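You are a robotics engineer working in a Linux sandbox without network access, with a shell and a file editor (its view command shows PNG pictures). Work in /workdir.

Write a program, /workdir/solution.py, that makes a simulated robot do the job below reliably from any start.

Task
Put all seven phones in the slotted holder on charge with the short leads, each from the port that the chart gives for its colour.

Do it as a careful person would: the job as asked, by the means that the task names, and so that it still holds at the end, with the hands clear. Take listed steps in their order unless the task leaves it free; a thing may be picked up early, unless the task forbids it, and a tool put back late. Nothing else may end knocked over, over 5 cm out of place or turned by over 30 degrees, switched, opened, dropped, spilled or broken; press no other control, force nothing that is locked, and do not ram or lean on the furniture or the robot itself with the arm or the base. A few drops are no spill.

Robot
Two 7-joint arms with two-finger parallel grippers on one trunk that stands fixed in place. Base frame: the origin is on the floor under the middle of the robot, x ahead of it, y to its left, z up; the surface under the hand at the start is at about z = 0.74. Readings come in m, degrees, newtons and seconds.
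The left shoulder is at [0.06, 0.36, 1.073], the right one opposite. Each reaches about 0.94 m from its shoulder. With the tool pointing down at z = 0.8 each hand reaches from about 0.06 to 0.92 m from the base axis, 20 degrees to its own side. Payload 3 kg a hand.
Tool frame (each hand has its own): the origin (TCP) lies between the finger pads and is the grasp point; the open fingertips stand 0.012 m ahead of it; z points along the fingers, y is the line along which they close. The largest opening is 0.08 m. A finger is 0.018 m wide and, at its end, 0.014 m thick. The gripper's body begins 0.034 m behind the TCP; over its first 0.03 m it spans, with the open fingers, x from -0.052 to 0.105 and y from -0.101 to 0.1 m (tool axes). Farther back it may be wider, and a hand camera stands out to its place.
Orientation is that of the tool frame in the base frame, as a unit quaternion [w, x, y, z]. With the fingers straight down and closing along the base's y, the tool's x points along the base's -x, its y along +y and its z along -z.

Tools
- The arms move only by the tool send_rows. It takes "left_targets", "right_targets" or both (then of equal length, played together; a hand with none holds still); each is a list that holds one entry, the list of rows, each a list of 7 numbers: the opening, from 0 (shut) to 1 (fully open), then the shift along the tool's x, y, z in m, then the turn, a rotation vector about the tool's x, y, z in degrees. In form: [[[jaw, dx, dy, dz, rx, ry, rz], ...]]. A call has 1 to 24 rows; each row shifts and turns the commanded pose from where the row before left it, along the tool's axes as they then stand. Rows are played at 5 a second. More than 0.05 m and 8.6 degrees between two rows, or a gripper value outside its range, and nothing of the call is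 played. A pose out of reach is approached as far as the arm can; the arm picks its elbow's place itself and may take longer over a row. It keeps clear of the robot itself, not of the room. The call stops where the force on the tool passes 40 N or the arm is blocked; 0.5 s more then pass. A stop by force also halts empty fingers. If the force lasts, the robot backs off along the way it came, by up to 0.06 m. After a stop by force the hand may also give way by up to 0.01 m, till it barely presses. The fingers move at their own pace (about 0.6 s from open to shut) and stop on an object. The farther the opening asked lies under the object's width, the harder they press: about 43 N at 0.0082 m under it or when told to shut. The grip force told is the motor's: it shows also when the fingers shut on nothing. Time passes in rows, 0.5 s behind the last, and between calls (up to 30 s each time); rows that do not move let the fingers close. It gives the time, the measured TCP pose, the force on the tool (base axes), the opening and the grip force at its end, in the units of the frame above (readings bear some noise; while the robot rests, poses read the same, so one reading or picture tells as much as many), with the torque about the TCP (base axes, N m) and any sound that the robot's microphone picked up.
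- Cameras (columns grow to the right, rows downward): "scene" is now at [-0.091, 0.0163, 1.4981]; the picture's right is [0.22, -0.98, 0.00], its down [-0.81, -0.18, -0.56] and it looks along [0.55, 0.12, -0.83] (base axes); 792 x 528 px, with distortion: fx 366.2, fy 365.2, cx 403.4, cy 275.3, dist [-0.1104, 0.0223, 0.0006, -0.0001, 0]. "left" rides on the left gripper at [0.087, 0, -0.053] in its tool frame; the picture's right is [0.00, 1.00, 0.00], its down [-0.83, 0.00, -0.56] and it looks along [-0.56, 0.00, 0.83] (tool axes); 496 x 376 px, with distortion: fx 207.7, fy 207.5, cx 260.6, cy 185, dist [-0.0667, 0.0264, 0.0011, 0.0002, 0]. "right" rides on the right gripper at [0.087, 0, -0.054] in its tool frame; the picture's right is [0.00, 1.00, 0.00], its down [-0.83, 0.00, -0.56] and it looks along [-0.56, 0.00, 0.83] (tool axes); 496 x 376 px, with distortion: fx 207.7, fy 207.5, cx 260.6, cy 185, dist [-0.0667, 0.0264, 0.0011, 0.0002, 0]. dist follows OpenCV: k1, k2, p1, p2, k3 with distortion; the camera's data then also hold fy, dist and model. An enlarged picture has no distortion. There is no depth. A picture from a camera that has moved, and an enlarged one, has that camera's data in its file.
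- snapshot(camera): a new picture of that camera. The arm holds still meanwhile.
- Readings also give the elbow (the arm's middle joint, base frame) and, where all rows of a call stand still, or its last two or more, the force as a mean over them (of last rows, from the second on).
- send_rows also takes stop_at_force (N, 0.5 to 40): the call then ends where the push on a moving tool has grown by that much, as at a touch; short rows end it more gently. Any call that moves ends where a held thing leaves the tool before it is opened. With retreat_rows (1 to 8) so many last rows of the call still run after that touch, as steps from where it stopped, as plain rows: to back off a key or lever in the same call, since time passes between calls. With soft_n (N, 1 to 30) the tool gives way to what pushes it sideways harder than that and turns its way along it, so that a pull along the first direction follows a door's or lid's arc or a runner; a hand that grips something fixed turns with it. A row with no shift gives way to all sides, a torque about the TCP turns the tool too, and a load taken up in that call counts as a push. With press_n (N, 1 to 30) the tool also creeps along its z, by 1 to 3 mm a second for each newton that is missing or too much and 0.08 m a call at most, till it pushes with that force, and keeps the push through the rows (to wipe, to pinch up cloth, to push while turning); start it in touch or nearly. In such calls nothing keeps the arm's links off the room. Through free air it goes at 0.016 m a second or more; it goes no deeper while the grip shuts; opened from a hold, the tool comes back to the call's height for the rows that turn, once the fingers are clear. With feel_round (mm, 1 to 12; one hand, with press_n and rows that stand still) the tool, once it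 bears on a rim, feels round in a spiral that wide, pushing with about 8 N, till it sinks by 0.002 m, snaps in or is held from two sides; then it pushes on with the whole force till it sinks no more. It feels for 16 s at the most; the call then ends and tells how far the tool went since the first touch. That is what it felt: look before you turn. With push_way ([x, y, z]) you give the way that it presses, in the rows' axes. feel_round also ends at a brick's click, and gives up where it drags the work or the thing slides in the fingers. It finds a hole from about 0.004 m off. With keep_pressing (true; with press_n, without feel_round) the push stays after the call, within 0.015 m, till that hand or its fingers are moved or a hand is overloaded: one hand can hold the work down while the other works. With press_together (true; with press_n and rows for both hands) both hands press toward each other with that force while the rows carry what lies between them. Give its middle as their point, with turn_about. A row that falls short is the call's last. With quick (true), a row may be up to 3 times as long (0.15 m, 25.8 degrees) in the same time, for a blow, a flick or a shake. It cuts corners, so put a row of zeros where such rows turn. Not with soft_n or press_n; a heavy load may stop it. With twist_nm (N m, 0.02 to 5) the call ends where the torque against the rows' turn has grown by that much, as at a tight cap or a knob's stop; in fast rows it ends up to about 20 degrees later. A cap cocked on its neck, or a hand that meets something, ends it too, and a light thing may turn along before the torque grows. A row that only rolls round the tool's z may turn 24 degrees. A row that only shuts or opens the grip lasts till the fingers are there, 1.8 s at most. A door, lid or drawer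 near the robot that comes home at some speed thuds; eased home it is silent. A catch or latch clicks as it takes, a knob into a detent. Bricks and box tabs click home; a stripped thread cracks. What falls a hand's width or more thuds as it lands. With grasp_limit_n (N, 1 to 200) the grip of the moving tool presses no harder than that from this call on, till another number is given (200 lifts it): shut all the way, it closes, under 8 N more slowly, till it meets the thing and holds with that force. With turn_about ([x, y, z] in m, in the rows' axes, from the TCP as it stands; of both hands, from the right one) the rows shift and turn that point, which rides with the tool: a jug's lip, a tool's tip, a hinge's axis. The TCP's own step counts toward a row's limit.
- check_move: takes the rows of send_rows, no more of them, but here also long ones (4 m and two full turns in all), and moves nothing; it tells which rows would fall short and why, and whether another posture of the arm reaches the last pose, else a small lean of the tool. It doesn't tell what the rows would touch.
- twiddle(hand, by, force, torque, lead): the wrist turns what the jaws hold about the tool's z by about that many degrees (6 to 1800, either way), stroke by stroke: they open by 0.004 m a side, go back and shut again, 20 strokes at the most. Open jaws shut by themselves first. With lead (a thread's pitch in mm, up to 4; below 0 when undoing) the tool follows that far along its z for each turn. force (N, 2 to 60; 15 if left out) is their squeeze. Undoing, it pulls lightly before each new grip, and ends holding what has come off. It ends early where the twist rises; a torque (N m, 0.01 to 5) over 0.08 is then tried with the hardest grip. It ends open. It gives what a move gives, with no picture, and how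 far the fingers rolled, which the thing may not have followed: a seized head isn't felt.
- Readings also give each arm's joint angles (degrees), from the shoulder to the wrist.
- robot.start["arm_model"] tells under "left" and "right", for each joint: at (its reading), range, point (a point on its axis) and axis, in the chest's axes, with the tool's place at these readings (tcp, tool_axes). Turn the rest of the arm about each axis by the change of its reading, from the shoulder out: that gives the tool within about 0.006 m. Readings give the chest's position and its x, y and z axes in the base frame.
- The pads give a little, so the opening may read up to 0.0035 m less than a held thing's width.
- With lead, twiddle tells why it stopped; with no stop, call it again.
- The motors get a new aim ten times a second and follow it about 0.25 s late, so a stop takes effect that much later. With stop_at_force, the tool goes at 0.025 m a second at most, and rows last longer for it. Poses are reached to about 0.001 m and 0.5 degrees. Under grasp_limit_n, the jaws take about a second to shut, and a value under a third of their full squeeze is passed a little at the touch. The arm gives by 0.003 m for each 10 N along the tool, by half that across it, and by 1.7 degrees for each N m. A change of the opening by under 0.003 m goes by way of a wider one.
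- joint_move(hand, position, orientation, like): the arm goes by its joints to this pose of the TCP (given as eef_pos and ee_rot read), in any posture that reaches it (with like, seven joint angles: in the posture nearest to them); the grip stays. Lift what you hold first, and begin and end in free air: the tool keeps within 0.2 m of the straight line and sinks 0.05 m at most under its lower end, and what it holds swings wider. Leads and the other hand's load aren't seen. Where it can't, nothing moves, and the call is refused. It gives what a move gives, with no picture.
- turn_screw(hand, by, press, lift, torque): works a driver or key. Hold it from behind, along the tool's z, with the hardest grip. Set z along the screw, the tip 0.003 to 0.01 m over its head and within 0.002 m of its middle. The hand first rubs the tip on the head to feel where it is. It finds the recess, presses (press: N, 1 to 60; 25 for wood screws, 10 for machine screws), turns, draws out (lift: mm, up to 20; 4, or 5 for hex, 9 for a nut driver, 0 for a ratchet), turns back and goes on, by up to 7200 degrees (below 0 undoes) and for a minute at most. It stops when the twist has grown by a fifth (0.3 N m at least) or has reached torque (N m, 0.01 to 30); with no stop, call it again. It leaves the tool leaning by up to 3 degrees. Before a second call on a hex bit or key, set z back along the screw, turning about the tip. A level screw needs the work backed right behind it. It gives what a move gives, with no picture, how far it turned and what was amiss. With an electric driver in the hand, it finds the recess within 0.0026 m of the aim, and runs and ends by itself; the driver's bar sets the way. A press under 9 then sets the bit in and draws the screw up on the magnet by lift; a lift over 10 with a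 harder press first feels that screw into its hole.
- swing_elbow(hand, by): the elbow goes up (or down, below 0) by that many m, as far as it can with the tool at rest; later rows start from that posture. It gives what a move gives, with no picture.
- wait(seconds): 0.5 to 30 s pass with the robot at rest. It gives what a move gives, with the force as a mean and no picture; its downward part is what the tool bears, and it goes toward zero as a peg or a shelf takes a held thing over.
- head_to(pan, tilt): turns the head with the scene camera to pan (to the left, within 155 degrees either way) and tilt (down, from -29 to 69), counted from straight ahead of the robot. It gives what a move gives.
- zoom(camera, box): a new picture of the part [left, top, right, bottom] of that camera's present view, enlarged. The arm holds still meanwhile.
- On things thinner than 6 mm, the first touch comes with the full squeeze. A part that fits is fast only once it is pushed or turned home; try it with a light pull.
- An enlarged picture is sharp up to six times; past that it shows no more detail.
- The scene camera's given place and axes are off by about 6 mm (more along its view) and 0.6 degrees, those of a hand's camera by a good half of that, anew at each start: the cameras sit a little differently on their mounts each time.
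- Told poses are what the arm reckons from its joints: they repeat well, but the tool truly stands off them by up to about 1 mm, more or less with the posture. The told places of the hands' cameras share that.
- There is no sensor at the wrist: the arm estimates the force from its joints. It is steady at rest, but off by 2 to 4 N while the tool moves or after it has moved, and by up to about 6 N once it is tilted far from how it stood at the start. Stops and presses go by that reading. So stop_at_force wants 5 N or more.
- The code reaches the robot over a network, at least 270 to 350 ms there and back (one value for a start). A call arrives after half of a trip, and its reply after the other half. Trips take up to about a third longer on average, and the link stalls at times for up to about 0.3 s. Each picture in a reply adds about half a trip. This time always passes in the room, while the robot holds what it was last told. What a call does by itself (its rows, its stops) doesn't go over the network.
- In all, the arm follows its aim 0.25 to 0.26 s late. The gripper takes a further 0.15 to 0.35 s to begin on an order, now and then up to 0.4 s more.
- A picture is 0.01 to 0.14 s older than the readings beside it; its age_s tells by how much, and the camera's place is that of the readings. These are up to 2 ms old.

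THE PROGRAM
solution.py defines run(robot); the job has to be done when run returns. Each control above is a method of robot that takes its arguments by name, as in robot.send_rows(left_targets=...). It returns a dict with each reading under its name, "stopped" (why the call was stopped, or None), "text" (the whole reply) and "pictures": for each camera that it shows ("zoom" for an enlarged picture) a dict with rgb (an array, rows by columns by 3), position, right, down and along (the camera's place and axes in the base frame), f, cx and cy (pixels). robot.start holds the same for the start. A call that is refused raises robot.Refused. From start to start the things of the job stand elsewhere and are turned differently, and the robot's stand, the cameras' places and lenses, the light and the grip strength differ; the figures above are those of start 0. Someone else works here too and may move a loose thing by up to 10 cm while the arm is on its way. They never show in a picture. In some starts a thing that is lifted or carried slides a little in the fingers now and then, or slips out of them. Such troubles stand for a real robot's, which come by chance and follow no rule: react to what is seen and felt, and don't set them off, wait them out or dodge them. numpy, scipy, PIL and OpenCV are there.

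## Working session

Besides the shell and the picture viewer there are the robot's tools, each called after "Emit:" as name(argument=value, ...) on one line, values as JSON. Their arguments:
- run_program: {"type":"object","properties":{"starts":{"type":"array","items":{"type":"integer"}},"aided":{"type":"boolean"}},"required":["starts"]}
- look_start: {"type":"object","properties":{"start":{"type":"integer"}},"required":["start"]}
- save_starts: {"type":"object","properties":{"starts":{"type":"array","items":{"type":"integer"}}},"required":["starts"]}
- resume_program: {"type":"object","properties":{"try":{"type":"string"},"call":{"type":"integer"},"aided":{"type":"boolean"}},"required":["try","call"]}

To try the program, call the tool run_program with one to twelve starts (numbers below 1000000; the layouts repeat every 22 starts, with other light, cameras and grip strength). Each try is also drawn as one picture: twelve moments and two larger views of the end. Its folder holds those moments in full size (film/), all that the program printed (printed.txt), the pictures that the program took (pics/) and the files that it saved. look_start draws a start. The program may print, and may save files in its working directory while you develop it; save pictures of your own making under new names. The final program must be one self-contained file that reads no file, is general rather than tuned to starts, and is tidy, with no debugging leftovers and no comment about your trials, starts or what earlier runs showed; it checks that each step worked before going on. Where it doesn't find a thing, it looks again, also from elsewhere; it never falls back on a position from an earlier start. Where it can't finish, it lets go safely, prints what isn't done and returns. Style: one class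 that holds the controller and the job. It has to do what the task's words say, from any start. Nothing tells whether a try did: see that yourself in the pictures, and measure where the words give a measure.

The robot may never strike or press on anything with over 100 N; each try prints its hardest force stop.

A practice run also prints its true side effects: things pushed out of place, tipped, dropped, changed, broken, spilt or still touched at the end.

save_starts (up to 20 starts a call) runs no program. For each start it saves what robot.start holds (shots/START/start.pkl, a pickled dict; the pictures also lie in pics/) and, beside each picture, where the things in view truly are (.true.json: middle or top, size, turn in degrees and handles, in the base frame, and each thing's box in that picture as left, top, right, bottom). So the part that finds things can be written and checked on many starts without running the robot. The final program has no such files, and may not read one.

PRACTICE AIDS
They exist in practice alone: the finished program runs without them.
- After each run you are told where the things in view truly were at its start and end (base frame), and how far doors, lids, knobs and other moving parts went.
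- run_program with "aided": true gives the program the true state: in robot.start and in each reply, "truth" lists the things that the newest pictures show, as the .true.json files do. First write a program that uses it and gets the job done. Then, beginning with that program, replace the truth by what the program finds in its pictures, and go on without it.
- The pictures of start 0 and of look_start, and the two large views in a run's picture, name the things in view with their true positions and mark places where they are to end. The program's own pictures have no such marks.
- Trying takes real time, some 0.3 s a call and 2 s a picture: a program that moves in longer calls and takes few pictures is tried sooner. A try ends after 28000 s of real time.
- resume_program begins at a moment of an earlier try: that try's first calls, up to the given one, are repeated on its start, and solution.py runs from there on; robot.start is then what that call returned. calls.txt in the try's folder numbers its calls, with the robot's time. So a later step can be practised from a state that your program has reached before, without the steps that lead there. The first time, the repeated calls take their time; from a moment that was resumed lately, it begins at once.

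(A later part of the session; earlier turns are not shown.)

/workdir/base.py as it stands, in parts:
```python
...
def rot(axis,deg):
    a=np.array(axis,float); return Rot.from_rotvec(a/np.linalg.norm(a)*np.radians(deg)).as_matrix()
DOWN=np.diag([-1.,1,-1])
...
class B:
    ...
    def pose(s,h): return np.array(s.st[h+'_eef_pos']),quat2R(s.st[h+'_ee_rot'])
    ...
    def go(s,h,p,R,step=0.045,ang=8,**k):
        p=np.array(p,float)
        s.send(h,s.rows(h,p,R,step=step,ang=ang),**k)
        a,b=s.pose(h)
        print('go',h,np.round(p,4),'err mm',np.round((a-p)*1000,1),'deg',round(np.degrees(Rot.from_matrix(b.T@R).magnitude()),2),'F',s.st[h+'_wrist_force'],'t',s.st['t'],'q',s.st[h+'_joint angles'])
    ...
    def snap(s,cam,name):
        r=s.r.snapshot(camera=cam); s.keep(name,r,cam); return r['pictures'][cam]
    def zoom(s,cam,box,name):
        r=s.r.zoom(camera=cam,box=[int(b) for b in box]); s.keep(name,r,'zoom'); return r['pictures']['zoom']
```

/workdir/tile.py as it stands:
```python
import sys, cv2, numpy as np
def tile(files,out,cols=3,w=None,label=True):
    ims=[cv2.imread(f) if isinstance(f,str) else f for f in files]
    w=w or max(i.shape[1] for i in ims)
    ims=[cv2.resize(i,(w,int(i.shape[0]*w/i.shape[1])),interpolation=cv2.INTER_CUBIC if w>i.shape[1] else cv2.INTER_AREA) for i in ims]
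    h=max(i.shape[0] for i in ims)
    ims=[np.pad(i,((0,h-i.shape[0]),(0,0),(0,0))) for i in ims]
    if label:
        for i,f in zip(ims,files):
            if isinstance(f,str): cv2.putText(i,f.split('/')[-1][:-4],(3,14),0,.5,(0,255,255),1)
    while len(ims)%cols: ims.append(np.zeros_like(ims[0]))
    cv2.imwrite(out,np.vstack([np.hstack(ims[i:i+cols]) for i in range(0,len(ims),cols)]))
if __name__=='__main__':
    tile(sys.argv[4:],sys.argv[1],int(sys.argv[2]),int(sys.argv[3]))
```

View /workdir/viz/a.png

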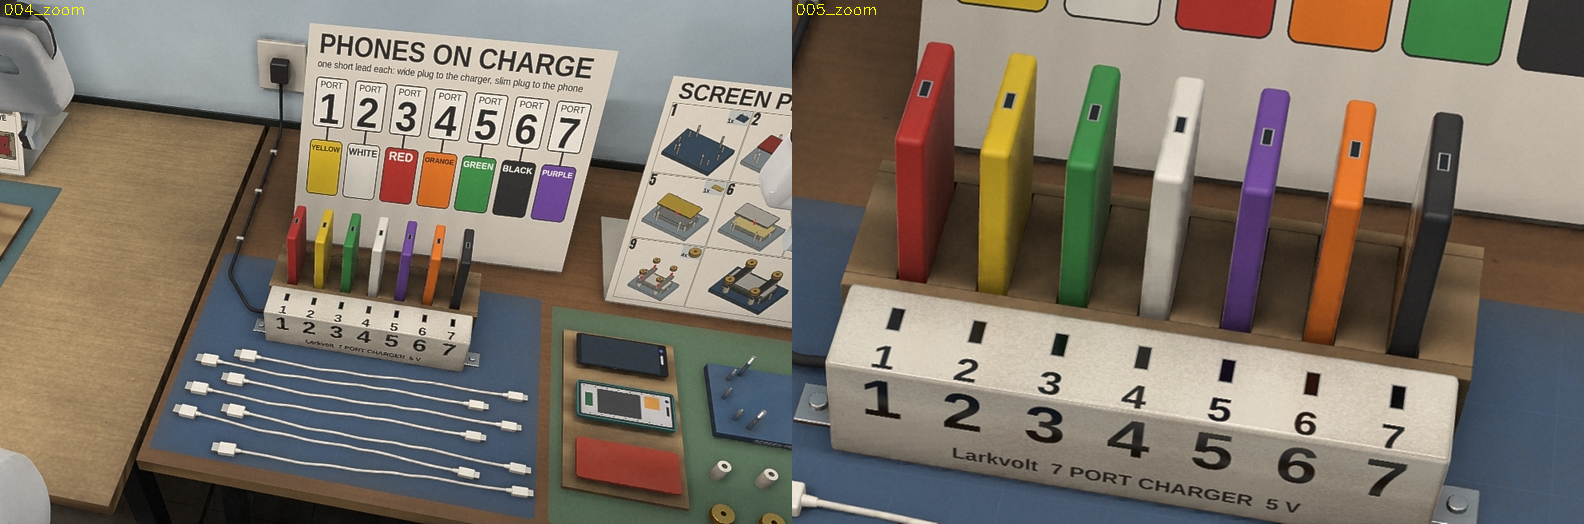

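View /workdir/viz/b.png

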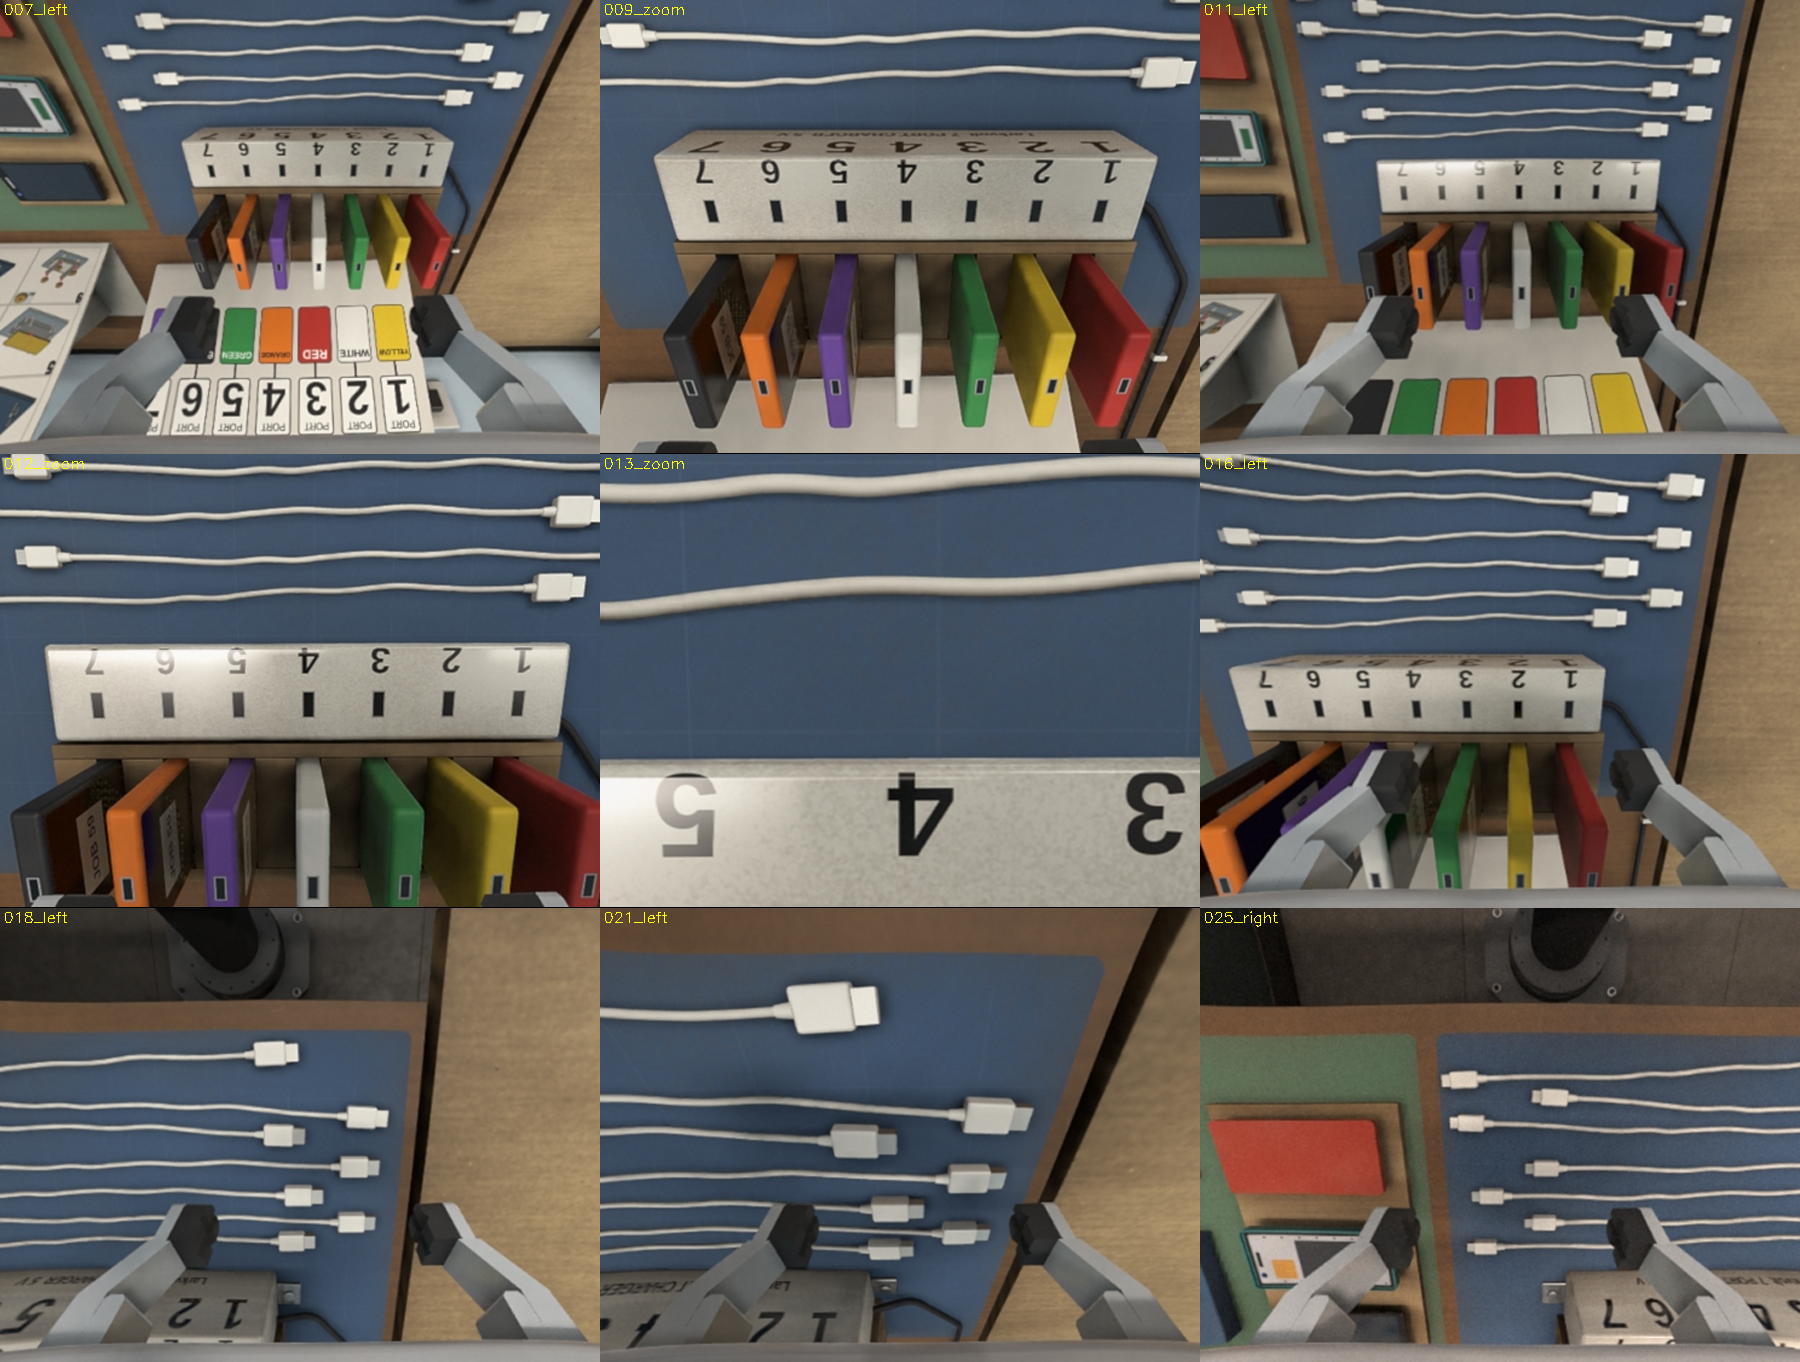

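```bash
cd /workdir; cat > geo.py <<'E'
import numpy as np, cv2, pickle
def proj(cam,P):
    P=np.atleast_2d(P)-cam['position']
    c=np.stack([P@cam['right'],P@cam['down'],P@cam['along']],1)
    x=c[:,0]/c[:,2];y=c[:,1]/c[:,2]
    k1,k2,p1,p2,k3=cam.get('dist',np.zeros(5))
    r=x*x+y*y;d=1+k1*r+k2*r*r+k3*r**3
    xd=x*d+2*p1*x*y+p2*(r+2*x*x);yd=y*d+p1*(r+2*y*y)+2*p2*x*y
    return np.stack([xd*cam['f']+cam['cx'],yd*cam.get('fy',cam['f'])+cam['cy']],1)
def ray(cam,uv):
    uv=np.atleast_2d(np.array(uv,float))
    K=np.array([[cam['f'],0,cam['cx']],[0,cam.get('fy',cam['f']),cam['cy']],[0,0,1]])
    n=cv2.undistortPoints(uv[:,None],K,np.array(cam.get('dist',np.zeros(5)),float))[:,0]
    d=n[:,:1]*cam['right']+n[:,1:]*cam['down']+cam['along']
    return d/np.linalg.norm(d,axis=1,keepdims=True)
def hit(cam,uv,z):
    d=ray(cam,uv); return cam['position']+d*((z-cam['position'][2])/d[:,2:])
def tri(obs):
    A=np.zeros((3,3));b=np.zeros(3)
    for c,uv in obs:
        d=ray(c,uv)[0];M=np.eye(3)-np.outer(d,d);A+=M;b+=M@c['position']
    p=np.linalg.solve(A,b)
    return p,[np.round(proj(c,p)[0]-uv,1) for c,uv in obs]
def load(p): return pickle.load(open(p,'rb'))['pic']
E
cat > t1.py <<'E'
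from geo import *
np.set_printoptions(precision=4,suppress=True)
D='runs/003_start0/'
l1,l3,l5,l2,s2,l0=[load(D+n+'.pkl') for n in 'l1 l3 l5 l2 s2 l0'.split()]
k=496/600
def u(x,y,col,row): return np.array([(x-600*col+.5)*k-.5,(y-454*row+.5)*k-.5])
p1=[(1100,211),(1036,211),(971,211),(906,211),(841,211),(777,211),(712,211)]
p3=[(518,703),(448,703),(378,704),(308,704),(238,705),(168,705),(98,705)]
p5=[(1569,709),(1518,709),(1467,709),(1417,709),(1367,709),(1319,709),(1271,709)]
ps=[(895,319),(977,332),(1059,345),(1143,357),(1227,371),(1312,384),(1398,397)]
for a,b,c,d in zip(p1,p3,p5,ps):
    print(tri([(l1,u(*a,1,0)),(l3,u(*b,0,1)),(l5,u(*c,2,1))]), tri([(l1,u(*a,1,0)),(l3,u(*b,0,1)),(s2,np.array([d[0]-792,d[1]]))])[0])
q1=[(1124,386),(1052,386),(980,387),(908,387),(835,387),(762,387),(690,387)]
q3=[(589,885),(497,886),(405,887),(313,887),(220,888),(127,889),(34,889)]
qs=[(925,89),(1009,100),(1094,112),(1180,124),(1267,136),(1355,149),(1444,161)]
for a,b,d in zip(q1,q3,qs):
    print(tri([(l1,u(*a,1,0)),(l3,u(*b,0,1)),(s2,np.array([d[0]-792,d[1]]))]))
print('charger top corners',hit(l3,[u(47,646,0,1),u(569,644,0,1),u(55,741,0,1),u(560,739,0,1)],0.80))
print('phone ends',hit(l1,[u(908,340,1,0),u(908,428,1,0),u(895,387,1,0),u(921,387,1,0)],0.885))
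E
python3 t1.py
```

```text
(array([0.5672, 0.179 , 0.8   ]), [array([ 1. , -0.6]), array([-0.3,  0.6]), array([-0.5,  0.1])]) [0.5682 0.1811 0.7969]
(array([0.5668, 0.1404, 0.801 ]), [array([ 0.5, -0.5]), array([-0. ,  0.4]), array([-0.3,  0.1])]) [0.5678 0.1424 0.7977]
(array([0.567, 0.102, 0.801]), [array([ 0.4, -0.2]), array([-0.2,  0.1]), array([-0.1,  0.1])]) [0.5677 0.1039 0.7983]
(array([0.567 , 0.0637, 0.8013]), [array([ 0.4, -0. ]), array([-0.2,  0.3]), array([-0.1, -0.2])]) [0.5667 0.0652 0.8012]
(array([0.5668, 0.0254, 0.8026]), [array([0.3, 0.5]), array([-0.5, -0.3]), array([ 0.2, -0.2])]) [0.5664 0.0272 0.8023]
(array([ 0.5665, -0.0121,  0.8037]), [array([0. , 0.8]), array([-0.1, -0.2]), array([ 0.2, -0.4])]) [ 0.5656 -0.0102  0.8044]
(array([ 0.5663, -0.0498,  0.8046]), [array([0.2, 1. ]), array([-0.2, -0.2]), array([ 0.2, -0.5])]) [ 0.5649 -0.0474  0.8061]
(array([0.637 , 0.1833, 0.8734]), [array([ 1.9, -2. ]), array([-1. ,  1.5]), array([ 1.8, -1.1])])
(array([0.6381, 0.1448, 0.8726]), [array([ 2.3, -1.6]), array([0., 2.]), array([3.3, 0.4])])
(array([0.6379, 0.1055, 0.8734]), [array([ 2.8, -1.8]), array([1.4, 1.8]), array([5.8, 0.3])])
(array([0.6337, 0.0663, 0.8783]), [array([ 3.1, -1.2]), array([ 2.5, -0.4]), array([ 8., -1.])])
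(array([0.6296, 0.0284, 0.8834]), [array([ 3.3, -0.3]), array([ 2.5, -3.2]), array([ 8.2, -3. ])])
(array([ 0.628 , -0.0087,  0.8855]), [array([3.3, 0.1]), array([ 2.1, -4.8]), array([ 7.1, -4.3])])
(array([ 0.6273, -0.0454,  0.8865]), [array([2.7, 0.4]), array([ 1.8, -4.8]), array([ 5.3, -4.2])])
charger top corners [[ 0.5355 -0.0754  0.8   ]
 [ 0.5356  0.2027  0.8   ]
 [ 0.5871 -0.0782  0.8   ]
 [ 0.587   0.2049  0.8   ]]
phone ends [[0.5977 0.0639 0.885 ]
 [0.6594 0.0643 0.885 ]
 [0.6283 0.0574 0.885 ]
 [0.6283 0.0708 0.885 ]]
```

```bash
cd /workdir; cat >> base.py <<'E'
def proj(cam,P):
    P=np.atleast_2d(P)-cam['position']
    c=np.stack([P@cam['right'],P@cam['down'],P@cam['along']],1)
    x=c[:,0]/c[:,2];y=c[:,1]/c[:,2]
    k1,k2,p1,p2,k3=cam.get('dist',np.zeros(5))
    r=x*x+y*y;d=1+k1*r+k2*r*r+k3*r**3
    xd=x*d+2*p1*x*y+p2*(r+2*x*x);yd=y*d+p1*(r+2*y*y)+2*p2*x*y
    return np.stack([xd*cam['f']+cam['cx'],yd*cam.get('fy',cam['f'])+cam['cy']],1)
def frame(z,y):
    z=np.array(z,float);z/=np.linalg.norm(z);y=np.array(y,float);y=y-z*(y@z);y/=np.linalg.norm(y)
    return np.stack([np.cross(y,z),y,z],1)
CAMP=np.array([0.087,0,-0.053]); CAMR=np.array([[0,1,0],[-.8268,0,-.5625],[-.5625,0,.8268]]).T
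def campose(c,along,right):
    Rc=np.array(frame(along,np.cross(along,right)))
    R=Rc@CAMR.T
    return np.array(c)-R@CAMP,R
def camof(b,h):
    c=dict(b.r.start['pictures'][h])
    if h!='scene':
        p,R=b.pose(h); Rc=R@CAMR
        c.update(position=p+R@CAMP,right=Rc[:,0],down=Rc[:,1],along=Rc[:,2])
    return c
def zoomat(b,h,P,mag,name):
    c=camof(b,h); u=proj(c,np.array(P))[0]; H,W=c['rgb'].shape[:2]
    w,hh=W/mag/2,H/mag/2
    u=np.clip(u,[w,hh],[W-w,H-hh])
    return b.zoom(h,[u[0]-w,u[1]-hh,u[0]+w,u[1]+hh],name)
E
cat base.py > solution.py; cat >> solution.py <<'E'
def run(robot):
    b=B(robot)
    b.go('right',[0.45,-0.35,1.1],DOWN)
    C=np.array([0.60,0.064,0.84])
    n=0
    for h,views in (('left',[(0,25,0),(25,20,0),(-25,20,0),(0,10,50),(0,10,-50),(0,45,0)]),('right',[(0,25,0),(20,20,40),(-25,20,-40)])):
        for side,back,yaw in views:
            Q=rot(X,side)@rot(Y,-back)@rot(Z,yaw)
            al=Q@-Z; ri=Q@Y
            p,R=campose(C-al*0.26,al,ri)
            b.go(h,p,R)
            robot.wait(seconds=0.5); b.st=robot.wait(seconds=0.5)
            zoomat(b,h,C,1.6,f'ba{n}'); n+=1
        if h=='left':
            b.go(h,[0.45,0.24,1.0],DOWN)
            p,R=campose([0.347,0.21,0.90],-Z,Y); b.go(h,p,R); zoomat(b,h,[0.347,0.21,0.744],5,'wide_top')
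            b.go(h,[0.40,0.21,0.78],DOWN); zoomat(b,h,[0.433,0.272,0.744],5,'wide_obl')
            b.go(h,[0.45,0.45,1.1],DOWN)
            b.zoom(h,[130,220,260,320],'fingerL'); b.zoom(h,[290,220,420,320],'fingerR')
        else:
            b.go(h,[0.45,-0.2,1.0],DOWN)
            p,R=campose([0.363,-0.16,0.90],-Z,Y); b.go(h,p,R); zoomat(b,h,[0.363,-0.16,0.744],5,'slim_top')
    b.jaw['right']=0.1
    b.go('right',[0.45,-0.05,1.0],DOWN)
    zoomat(b,'scene',[0.45,-0.05,1.06],3,'handA')
    b.zoom('right',[200,220,330,320],'fingersShut')
    b.go('right',[0.45,-0.05,1.0],rot(Z,90)@DOWN)
    zoomat(b,'scene',[0.45,-0.05,1.06],3,'handB')
    b.go('right',[0.45,-0.05,1.0],rot(Y,-45)@rot(Z,90)@DOWN)
    zoomat(b,'scene',[0.42,-0.05,1.03],3,'handC')
    b.go('right',[0.45,-0.05,1.0],rot(Y,45)@rot(Z,90)@DOWN)
    zoomat(b,'scene',[0.48,-0.05,1.03],3,'handD')
    b.go('right',[0.45,-0.05,1.0],rot(Y,45)@DOWN)
    zoomat(b,'scene',[0.48,-0.05,1.03],3,'handE')
E
```

```text
(no output)
```

Emit:
run_program(starts=[0])

```text
start 0: the program ran to its end; ended at 88 s after 59 calls; force stops 0; side effects: none; picture: runs/004_start0/film.png
truly, at the start (base frame, m): short lead middle [0.355, 0.024, 0.742]; wide plug middle [0.347, 0.21, 0.744], turned 91.0 degrees; slim plug middle [0.363, -0.16, 0.743], turned 94.0 degrees; short lead middle [0.384, 0.09, 0.742]; wide plug middle [0.393, 0.276, 0.744], turned 86.0 degrees; slim plug middle [0.376, -0.093, 0.743], turned 88.0 degrees; short lead middle [0.402, 0.028, 0.742]; wide plug middle [0.407, 0.214, 0.744], turned 87.0 degrees; slim plug middle [0.396, -0.156, 0.743], turned 89.0 degrees; short lead middle [0.433, 0.086, 0.742]; wide plug middle [0.433, 0.272, 0.744], turned 88.0 degrees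; slim plug middle [0.433, -0.098, 0.743], turned 93.0 degrees; short lead middle [0.458, 0.042, 0.742]; wide plug middle [0.458, 0.228, 0.744], turned 88.0 degrees; slim plug middle [0.458, -0.142, 0.743], turned 93.0 degrees; short lead middle [0.483, 0.086, 0.742]
truly, at the end (base frame, m): short lead middle [0.355, 0.024, 0.742]; wide plug middle [0.347, 0.21, 0.744], turned 91.0 degrees; slim plug middle [0.363, -0.16, 0.743], turned 94.0 degrees; short lead middle [0.384, 0.09, 0.742]; wide plug middle [0.393, 0.276, 0.744], turned 86.0 degrees; slim plug middle [0.376, -0.093, 0.743], turned 88.0 degrees; short lead middle [0.402, 0.028, 0.742]; wide plug middle [0.407, 0.214, 0.744], turned 87.0 degrees; slim plug middle [0.396, -0.156, 0.743], turned 89.0 degrees; short lead middle [0.433, 0.086, 0.742]; wide plug middle [0.433, 0.272, 0.744], turned 88.0 degrees; slim plug middle [0.433, -0.098, 0.743], turned 93.0 degrees; short lead middle [0.458, 0.042, 0.742]; wide plug middle [0.458, 0.228, 0.744], turned 88.0 degrees; slim plug middle [0.458, -0.142, 0.743], turned 93.0 degrees; short lead middle [0.483, 0.086, 0.742]
.25 F [-0.9, -0.6, -0.4] t 8.9 q [29.1, 40.0, 14.0, 69.7, -16.9, 99.0, 46.8]
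go left [0.5824 0.1365 0.9955] err mm [-0.5 -0.2  0.6] deg 0.36 F [1.0, -0.9, 2.2] t 14.5 q [-2.7, 13.0, 19.2, 114.8, 26.4, 63.0, -1.2]
go left [0.5976 0.0963 1.0094] err mm [ 0.7 -0.1 -0.2] deg 0.33 F [-0.9, -1.0, -1.0] t 20.0 q [4.0, 15.3, 15.9, 110.0, 27.7, 62.1, 52.8]
go left [0.5976 0.0317 1.0094] err mm [0.1 0.1 0.1] deg 0.26 F [-0.1, -1.6, 0.7] t 26.8 q [20.8, 36.4, 21.3, 75.2, -23.3, 97.5, -4.0]
go left [0.5115 0.064  0.988 ] err mm [-0.6  0.4 -0. ] deg 0.58 F [0.5, -0.6, 1.0] t 32.6 q [13.7, 1.0, 20.5, 133.3, -10.0, 37.1, 42.0]
go left [0.45 0.24 1.  ] err mm [-0.3 -0.7  0.9] deg 0.43 F [-1.4, -1.1, -1.2] t 37.8 q [8.7, -19.1, 8.7, 150.2, 3.4, 48.5, 14.6]
go left [0.3891 0.21   0.8072] err mm [-0.   1.1 -0.1] deg 0.5 F [-1.5, -1.9, 0.9] t 39.7 q [10.1, 17.9, 9.2, 139.7, 9.8, 56.1, 11.8]
go left [0.4  0.21 0.78] err mm [-0.2 -0.3  1.1] deg 0.47 F [1.5, -0.4, 0.8] t 42.1 q [21.3, 14.1, 1.6, 159.5, -3.6, 6.1, 26.6]
go left [0.45 0.45 1.1 ] err mm [ 1.1 -0.5  0.2] deg 0.11 F [0.3, -0.5, -0.8] t 45.3 q [0.5, -27.7, -12.1, 141.5, -6.2, 65.8, -7.7]
go right [0.5675 0.064  1.0094] err mm [ 0.2 -0.3 -0.2] deg 0.33 F [-0.1, -0.2, -0.5] t 49.1 q [24.4, 28.3, 17.2, 88.1, -2.4, 71.9, 41.3]
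go right [0.5731 0.0319 1.0073] err mm [-0.3  0.3 -0. ] deg 0.49 F [0.9, 0.9, -0.2] t 54.2 q [18.2, 25.4, 21.7, 93.8, -6.2, 68.9, 3.2]
go right [0.5731 0.1105 1.0039] err mm [ 0.3 -0.   0.3] deg 0.42 F [-0.5, -1.5, 0.4] t 60.4 q [34.7, 35.5, 10.0, 76.1, -3.5, 76.5, 82.2]
go right [ 0.45 -0.2   1.  ] err mm [-0.6 -0.5 -0.4] deg 0.34 F [0.6, -0.4, 0.9] t 66.2 q [19.1, -16.4, 3.2, 147.9, 1.3, 48.2, 21.3]
go right [ 0.4051 -0.16    0.8072] err mm [ 0.5 -0.5 -0.2] deg 0.36 F [0.1, -1.5, 1.0] t 68.2 q [20.1, 21.2, 4.7, 133.5, 13.9, 57.8, 14.0]
go right [ 0.45 -0.05  1.  ] err mm [ 1.4 -1.5 -0.4] deg 0.47 F [1.2, 1.2, 1.0] t 71.7 q [28.0, -3.2, 10.1, 133.6, 1.2, 49.6, 37.6]
go right [ 0.45 -0.05  1.  ] err mm [-0.1  0.6 -0.3] deg 0.33 F [-0.3, -0.2, -0.4] t 76.2 q [29.9, -3.1, 8.6, 133.5, 0.3, 49.7, -51.8]
go right [ 0.45 -0.05  1.  ] err mm [-0.8  1.   0.4] deg 0.29 F [1.5, 1.5, -0.9] t 79.6 q [16.0, -10.2, 24.0, 147.4, -78.0, 24.0, 20.0]
go right [ 0.45 -0.05  1.  ] err mm [ 0.1  0.  -0.2] deg 0.18 F [0.3, -0.4, -0.4] t 83.6 q [26.2, 19.9, 3.8, 103.1, 19.8, 97.3, -64.2]
go right [ 0.45 -0.05  1.  ] err mm [ 0.4 -0.2  0.3] deg 0.12 F [-0.6, -0.9, -1.4] t 87.5 q [33.9, 20.0, -4.8, 102.8, 21.7, 98.2, 23.8]
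```

```bash
cd /workdir; cat > pk.py <<'E'
import sys,pickle,cv2,numpy as np
from tile import tile
d=sys.argv[1]; out=sys.argv[2]; cols=int(sys.argv[3]); w=int(sys.argv[4])
ims=[]
for n in sys.argv[5:]:
    im=np.ascontiguousarray(pickle.load(open(f'{d}/{n}.pkl','rb'))['pic']['rgb'][:,:,::-1]); cv2.putText(im,n,(3,14),0,.5,(0,255,255),1); ims.append(im)
tile(ims,out,cols,w)
E
python3 pk.py runs/004_start0 viz/a.png 2 792 handA handB handC handD; python3 pk.py runs/004_start0 viz/b.png 3 496 wide_top wide_obl slim_top fingerL fingerR fingersShut ba0 ba1 ba3
```

```text
(no output)
```

View /workdir/viz/a.png

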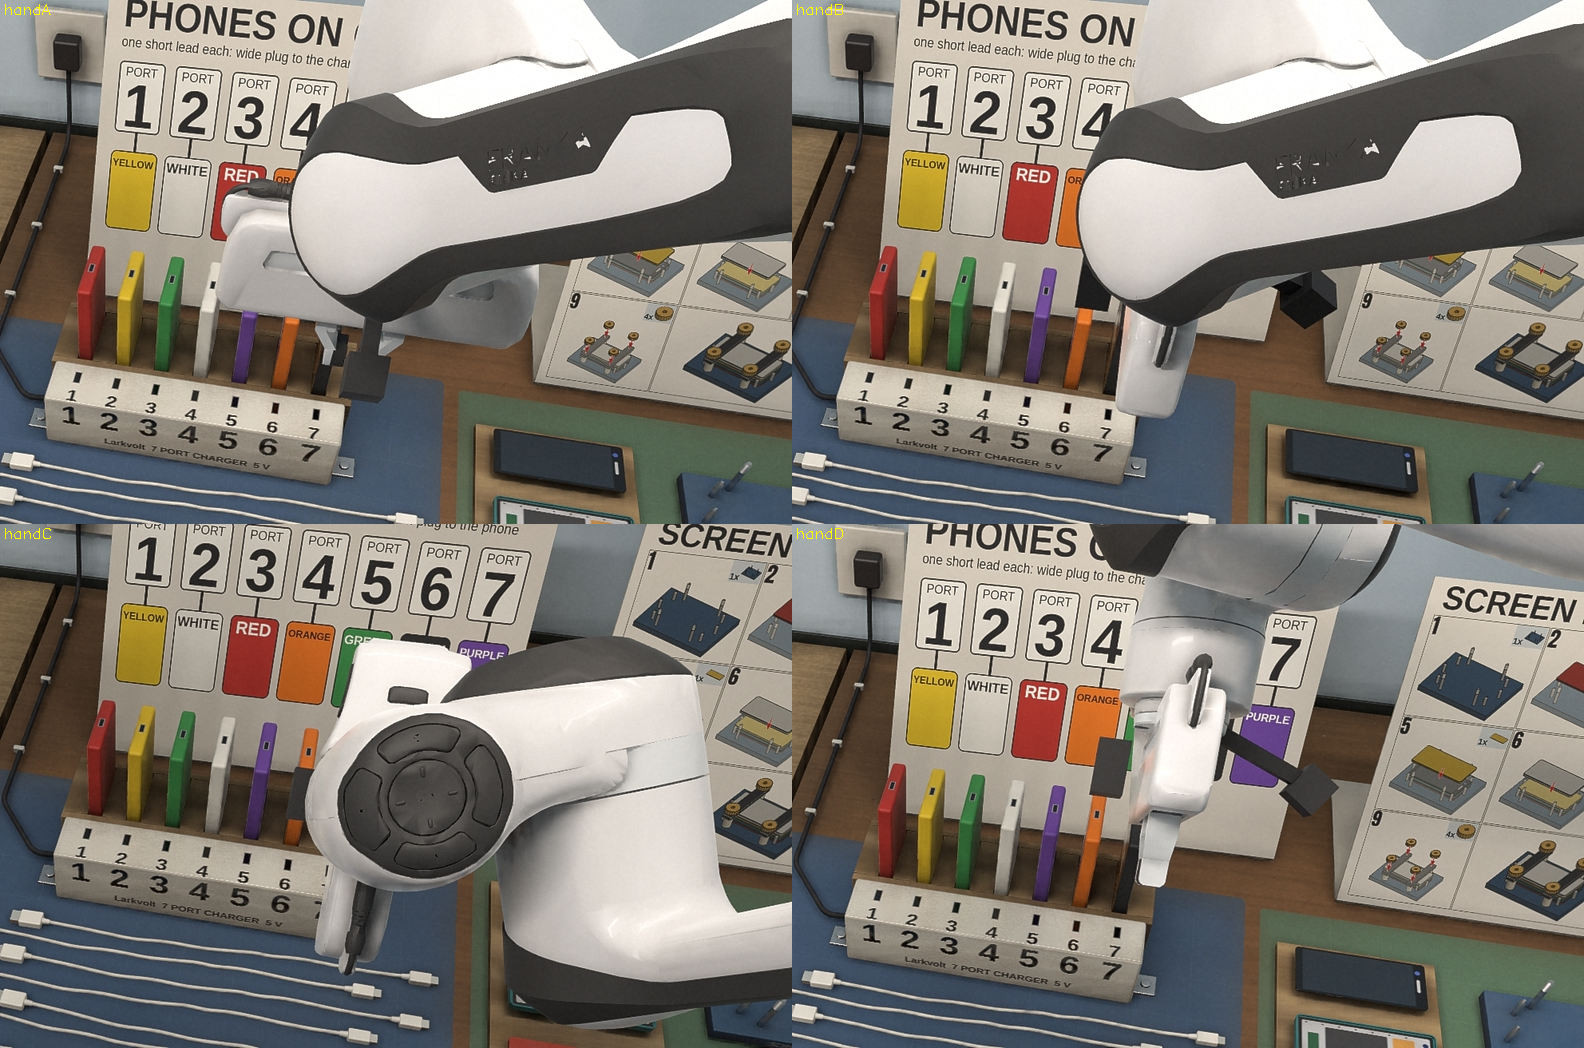

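View /workdir/viz/b.png

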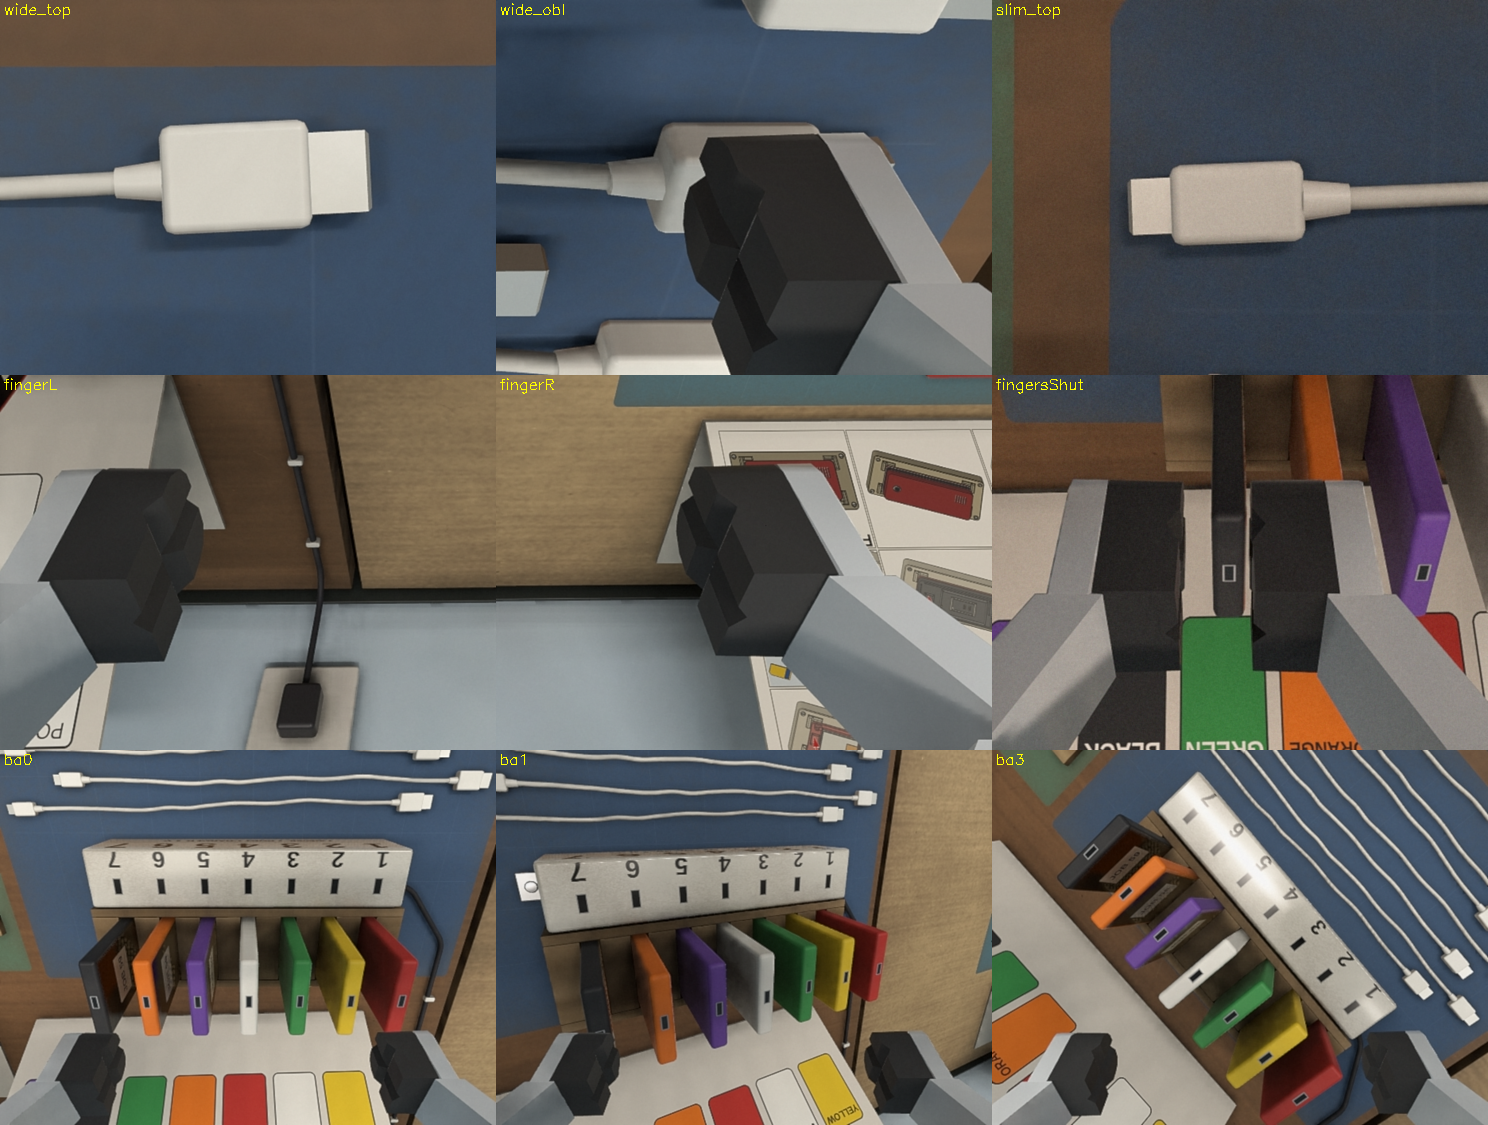

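```bash
cd /workdir; cat > t2.py <<'E'
from geo import *
from base import quat2R, CAMP, CAMR
from scipy.optimize import least_squares
from scipy.spatial.transform import Rotation as Rot
from tile import tile
np.set_printoptions(precision=4,suppress=True,linewidth=200)
D='runs/004_start0/'
reps=[pickle.load(open(D+f'ba{i}.pkl','rb')) for i in range(9)]
hands=['left']*6+['right']*3
P=np.array([[0.567,0.178-0.038*i,0.802] for i in range(7)]+[[0.632,0.178-0.038*i,0.88] for i in range(7)])
def patch(cam,c,half=0.012,res=0.0002):
    g=np.arange(-half,half+1e-9,res); Xs,Ys=np.meshgrid(g,g,indexing='ij')
    W=np.stack([c[0]+Xs,c[1]+Ys,np.full_like(Xs,c[2])],-1).reshape(-1,3)
    uv=proj(cam,W).reshape(len(g),len(g),2).astype(np.float32)
    return cv2.remap(cam['rgb'],uv[...,0],uv[...,1],cv2.INTER_LINEAR),g
def find(cam,c,sock):
    im,g=patch(cam,c,0.016); gr=im.astype(np.float32).min(2) if sock else im.astype(np.float32).mean(2)
    a,b=(0.0043,0.0015) if sock else (0.0062,0.0025)
    t=np.arange(-a-0.001,a+0.001+1e-9,0.0002);s=np.arange(-b-0.001,b+0.001+1e-9,0.0002)
    T=1-(np.clip((a-abs(t))/0.0004+.5,0,1)[:,None]*np.clip((b-abs(s))/0.0004+.5,0,1)[None]).astype(np.float32)
    m=cv2.matchTemplate(gr,T,cv2.TM_CCOEFF_NORMED); i,j=np.unravel_index(m.argmax(),m.shape)
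    def sp(v): return 0.5*(v[0]-v[2])/(v[0]-2*v[1]+v[2]) if len(v)==3 else 0
    di=sp(m[max(i-1,0):i+2,j]);dj=sp(m[i,max(j-1,0):j+2])
    q=c+[g[0]+(i+di+(len(t)-1)/2)*.0002,g[0]+(j+dj+(len(s)-1)/2)*.0002,0]
    return proj(cam,q)[0],m.max(),im
def adj(r,h,x):
    c=dict(r['pic']); Rc=np.stack([c['right'],c['down'],c['along']],1)
    Rt=Rc@CAMR.T
    Rn=Rc@Rot.from_rotvec(x[3:]).as_matrix()
    c.update(position=c['position']+Rt@x[:3],right=Rn[:,0],down=Rn[:,1],along=Rn[:,2]); return c
xs={'left':np.zeros(6),'right':np.zeros(6)}
for it in range(2):
    obs=[];ims=[]
    for k,(r,h) in enumerate(zip(reps,hands)):
        for i in range(14):
            uv,s,im=find(adj(r,h,xs[h]),P[i],i>=7); ims.append(im[:,:,::-1].copy())
            if s>0.7: obs.append((k,i,uv))
    def res(v):
        Pn=v[:42].reshape(14,3); cs=[adj(r,h,v[42:48] if h=='left' else v[48:54]) for r,h in zip(reps,hands)]
        return np.concatenate([proj(cs[k],Pn[i])[0]-uv for k,i,uv in obs]+[v[42:45]/.003*.3,v[45:48]/.006*.3,v[48:51]/.003*.3,v[51:54]/.006*.3])
    o=least_squares(res,np.r_[P.ravel(),xs['left'],xs['right']],loss='soft_l1',f_scale=.5)
    P=o.x[:42].reshape(14,3);xs={'left':o.x[42:48],'right':o.x[48:]}
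    print(len(obs),np.median(abs(o.fun)));print(P);print(xs)
rr=o.fun[:2*len(obs)].reshape(-1,2)
for k in range(9):
    m=[n for n,ob in enumerate(obs) if ob[0]==k]; print(k,len(m),rr[m].mean(0),rr[m].std(0))
tile(ims[:14*4],'viz/a.png',14,110)
pickle.dump((P,xs),open('ba0.pkl','wb'))
E
python3 t2.py
```

```text
124 0.22248297459533717
[[ 0.5679  0.1812  0.8016]
 [ 0.5677  0.1426  0.8017]
 [ 0.5676  0.1041  0.8018]
 [ 0.5676  0.0656  0.8016]
 [ 0.5676  0.0271  0.8016]
 [ 0.5676 -0.0115  0.8015]
 [ 0.5676 -0.05    0.8015]
 [ 0.6345  0.1809  0.8811]
 [ 0.6346  0.1426  0.8808]
 [ 0.6345  0.104   0.8808]
 [ 0.6344  0.0655  0.8808]
 [ 0.6343  0.027   0.8808]
 [ 0.6343 -0.0115  0.8808]
 [ 0.6342 -0.05    0.8808]]
{'left': array([ 0.0002, -0.0007, -0.0024,  0.0004,  0.0103,  0.0042]), 'right': array([ 0.0026,  0.0017, -0.0016, -0.0028,  0.0004, -0.0009])}
124 0.22130351974453788
[[ 0.5679  0.1812  0.8016]
 [ 0.5677  0.1426  0.8017]
 [ 0.5676  0.1041  0.8017]
 [ 0.5676  0.0656  0.8016]
 [ 0.5676  0.0271  0.8016]
 [ 0.5676 -0.0115  0.8015]
 [ 0.5676 -0.05    0.8015]
 [ 0.6345  0.1809  0.8811]
 [ 0.6346  0.1426  0.8808]
 [ 0.6345  0.104   0.8808]
 [ 0.6344  0.0655  0.8808]
 [ 0.6343  0.027   0.8808]
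 [ 0.6343 -0.0115  0.8808]
 [ 0.6342 -0.05    0.8808]]
{'left': array([ 0.0002, -0.0007, -0.0024,  0.0004,  0.0102,  0.0043]), 'right': array([ 0.0026,  0.0017, -0.0016, -0.0028,  0.0004, -0.0009])}
0 14 [-0.0016 -0.1117] [0.0415 0.0399]
1 13 [0.1433 0.1767] [0.1723 0.0879]
2 13 [-0.1876  0.1941] [0.138  0.0841]
3 14 [ 0.4818 -0.6259] [0.3474 0.3022]
4 14 [-0.5352  0.0918] [0.2074 0.1933]
5 14 [0.1097 0.0668] [0.0559 0.0966]
6 14 [0.0922 0.2519] [0.1884 0.1184]
7 14 [-0.5579  0.2919] [0.1231 0.0914]
8 14 [ 0.3542 -0.9551] [0.1738 0.1566]
```

View /workdir/viz/a.png

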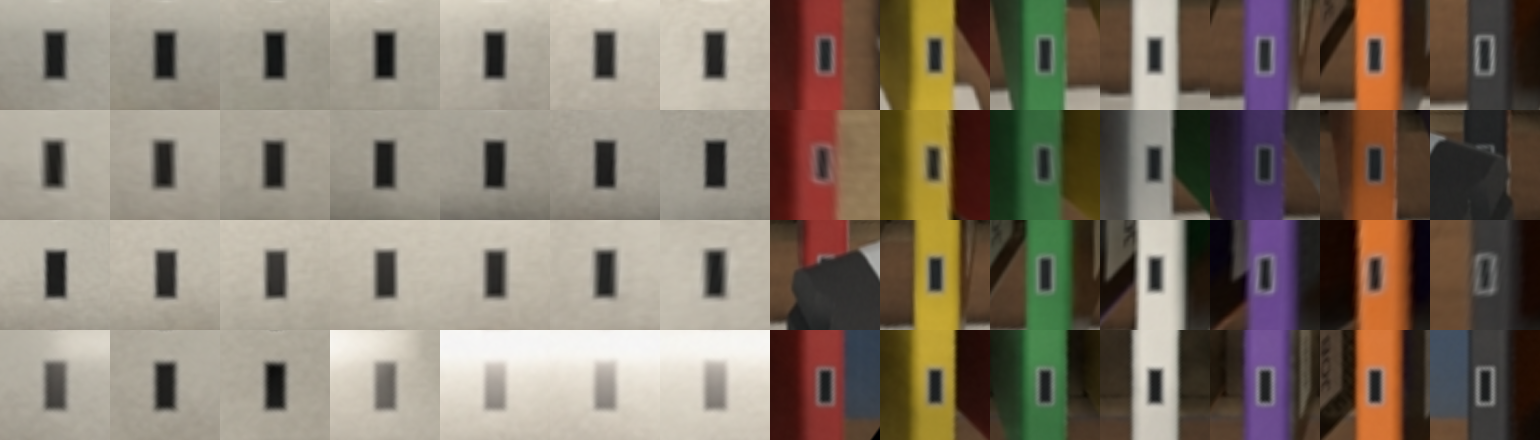

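```bash
cd /workdir; cat >> base.py <<'E'
def both(b,targets,step=0.04,ang=7,**k):
    n=max(len(b.rows(h,np.array(p),R,step=step,ang=ang)) for h,(p,R) in targets.items())
    rows={h:b.rows(h,np.array(p),R,n=n) for h,(p,R) in targets.items()}
    for i in range(0,n,24):
        b.st=b.r.send_rows(**{h+'_targets':[rows[h][i:i+24]] for h in rows},**k)
        if b.st['stopped']: print('STOPPED',b.st['stopped']); break
    for h,(p,R) in targets.items():
        a,c=b.pose(h)
        print(' both',h,np.round(p,4),'err mm',np.round((a-p)*1000,1),'deg',round(np.degrees(Rot.from_matrix(c.T@R).magnitude()),2),'F',b.st[h+'_wrist_force'],'t',b.st['t'],'q',b.st[h+'_joint angles'])
def jaws(b,**k):
    for h,w in k.items(): b.jaw[h]=w/0.08
    b.st=b.r.send_rows(**{h+'_targets':[[[b.jaw[h],0,0,0,0,0,0]]*3] for h in k})
    print(' jaws',{h:(b.st[h+'_width'],b.st[h+'_grip_force']) for h in k},b.st['stopped'],b.st['t'],b.st.get('sound'))
def plugframe(centre,yaw,a_sign,back):
    a=np.array([np.cos(np.radians(yaw)),np.sin(np.radians(yaw)),0])*a_sign
    return np.array(centre)+a*back,a
E
cat base.py > solution.py; cat >> solution.py <<'E'
def run(robot):
    b=B(robot)
    sw,aw=plugframe([0.347,0.21,0.744],91,1,0.010)
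    ss,as_=plugframe([0.363,-0.16,0.7433],94,-1,0.0105)
    psi=np.radians(15); zl=-Z*np.cos(psi)-aw*np.sin(psi); RL=frame(zl,np.cross(-Z,aw))
    cl=sw+aw*(-0.0005); cl[2]=0.741
    pL=cl-zl*0.012+Z*0.009*np.sin(psi)
    zr=(-Z+as_)/2**.5; RR=frame(zr,np.cross(-Z,as_))
    cr=ss-as_*0.013; cr[2]=0.741
    pR=cr+Z*0.0149-as_*0.002
    b.jaw={'left':0.03/0.08,'right':0.026/0.08}
    both(b,{'left':(pL+Z*0.12,RL),'right':(pR+Z*0.12,RR)})
    both(b,{'left':(pL+Z*0.02,RL),'right':(pR+Z*0.02,RR)})
    for i in range(2):
        b.st=robot.wait(seconds=0.5); print('wait',b.pose('left')[0]-pL,b.pose('right')[0]-pR)
    jaws(b,left=0.03,right=0.026); print('zero',b.pose('left')[0]-pL,b.pose('right')[0]-pR)
    for i in range(3): both(b,{'left':(pL+Z*0.02,RL),'right':(pR+Z*0.02,RR)})
    b.snap('left','l0');b.snap('right','r0')
    b.go('left',pL-Z*0.005,RL,step=0.004,stop_at_force=6); print(b.st['text'])
    b.go('right',pR-Z*0.005,RR,step=0.004,stop_at_force=6)
    zl_,zr_=b.pose('left')[0][2],b.pose('right')[0][2]
    print('touch',zl_-pL[2],zr_-pR[2])
    pL[2]=zl_+0.0015; pR[2]=zr_+0.0015
    both(b,{'left':(pL,RL),'right':(pR,RR)})
    jaws(b,left=0,right=0); print(b.st['text'])
    b.zoom('left',[200,200,330,320],'l1');b.zoom('right',[200,200,330,320],'r1')
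    both(b,{'left':(pL+[0,-0.03,0.12],RL),'right':(pR+[0,0.03,0.12],RR)})
    b.zoom('left',[200,200,330,320],'l2');b.zoom('right',[200,200,330,320],'r2')
    zoomat(b,'scene',[0.4,0.03,0.85],2,'s0')
    jaws(b,right=0.05)
    both(b,{'left':(pL+[0.05,-0.03,0.25],RL),'right':([0.45,-0.3,1.05],DOWN)})
    zoomat(b,'scene',[0.4,0.03,0.85],2,'s1')
    both(b,{'left':(pL+[0.1,-0.1,0.42],RL)})
    b.st=robot.wait(seconds=2)
    b.snap('scene','s2')
    p,R=campose([0.45,-0.3,1.05],Y,-X)
    print(robot.check_move(right_targets=[b.rows('right',p,R,n=1)])['text'])
    b.snap('right','r3')
E
```

```text
(no output)
```

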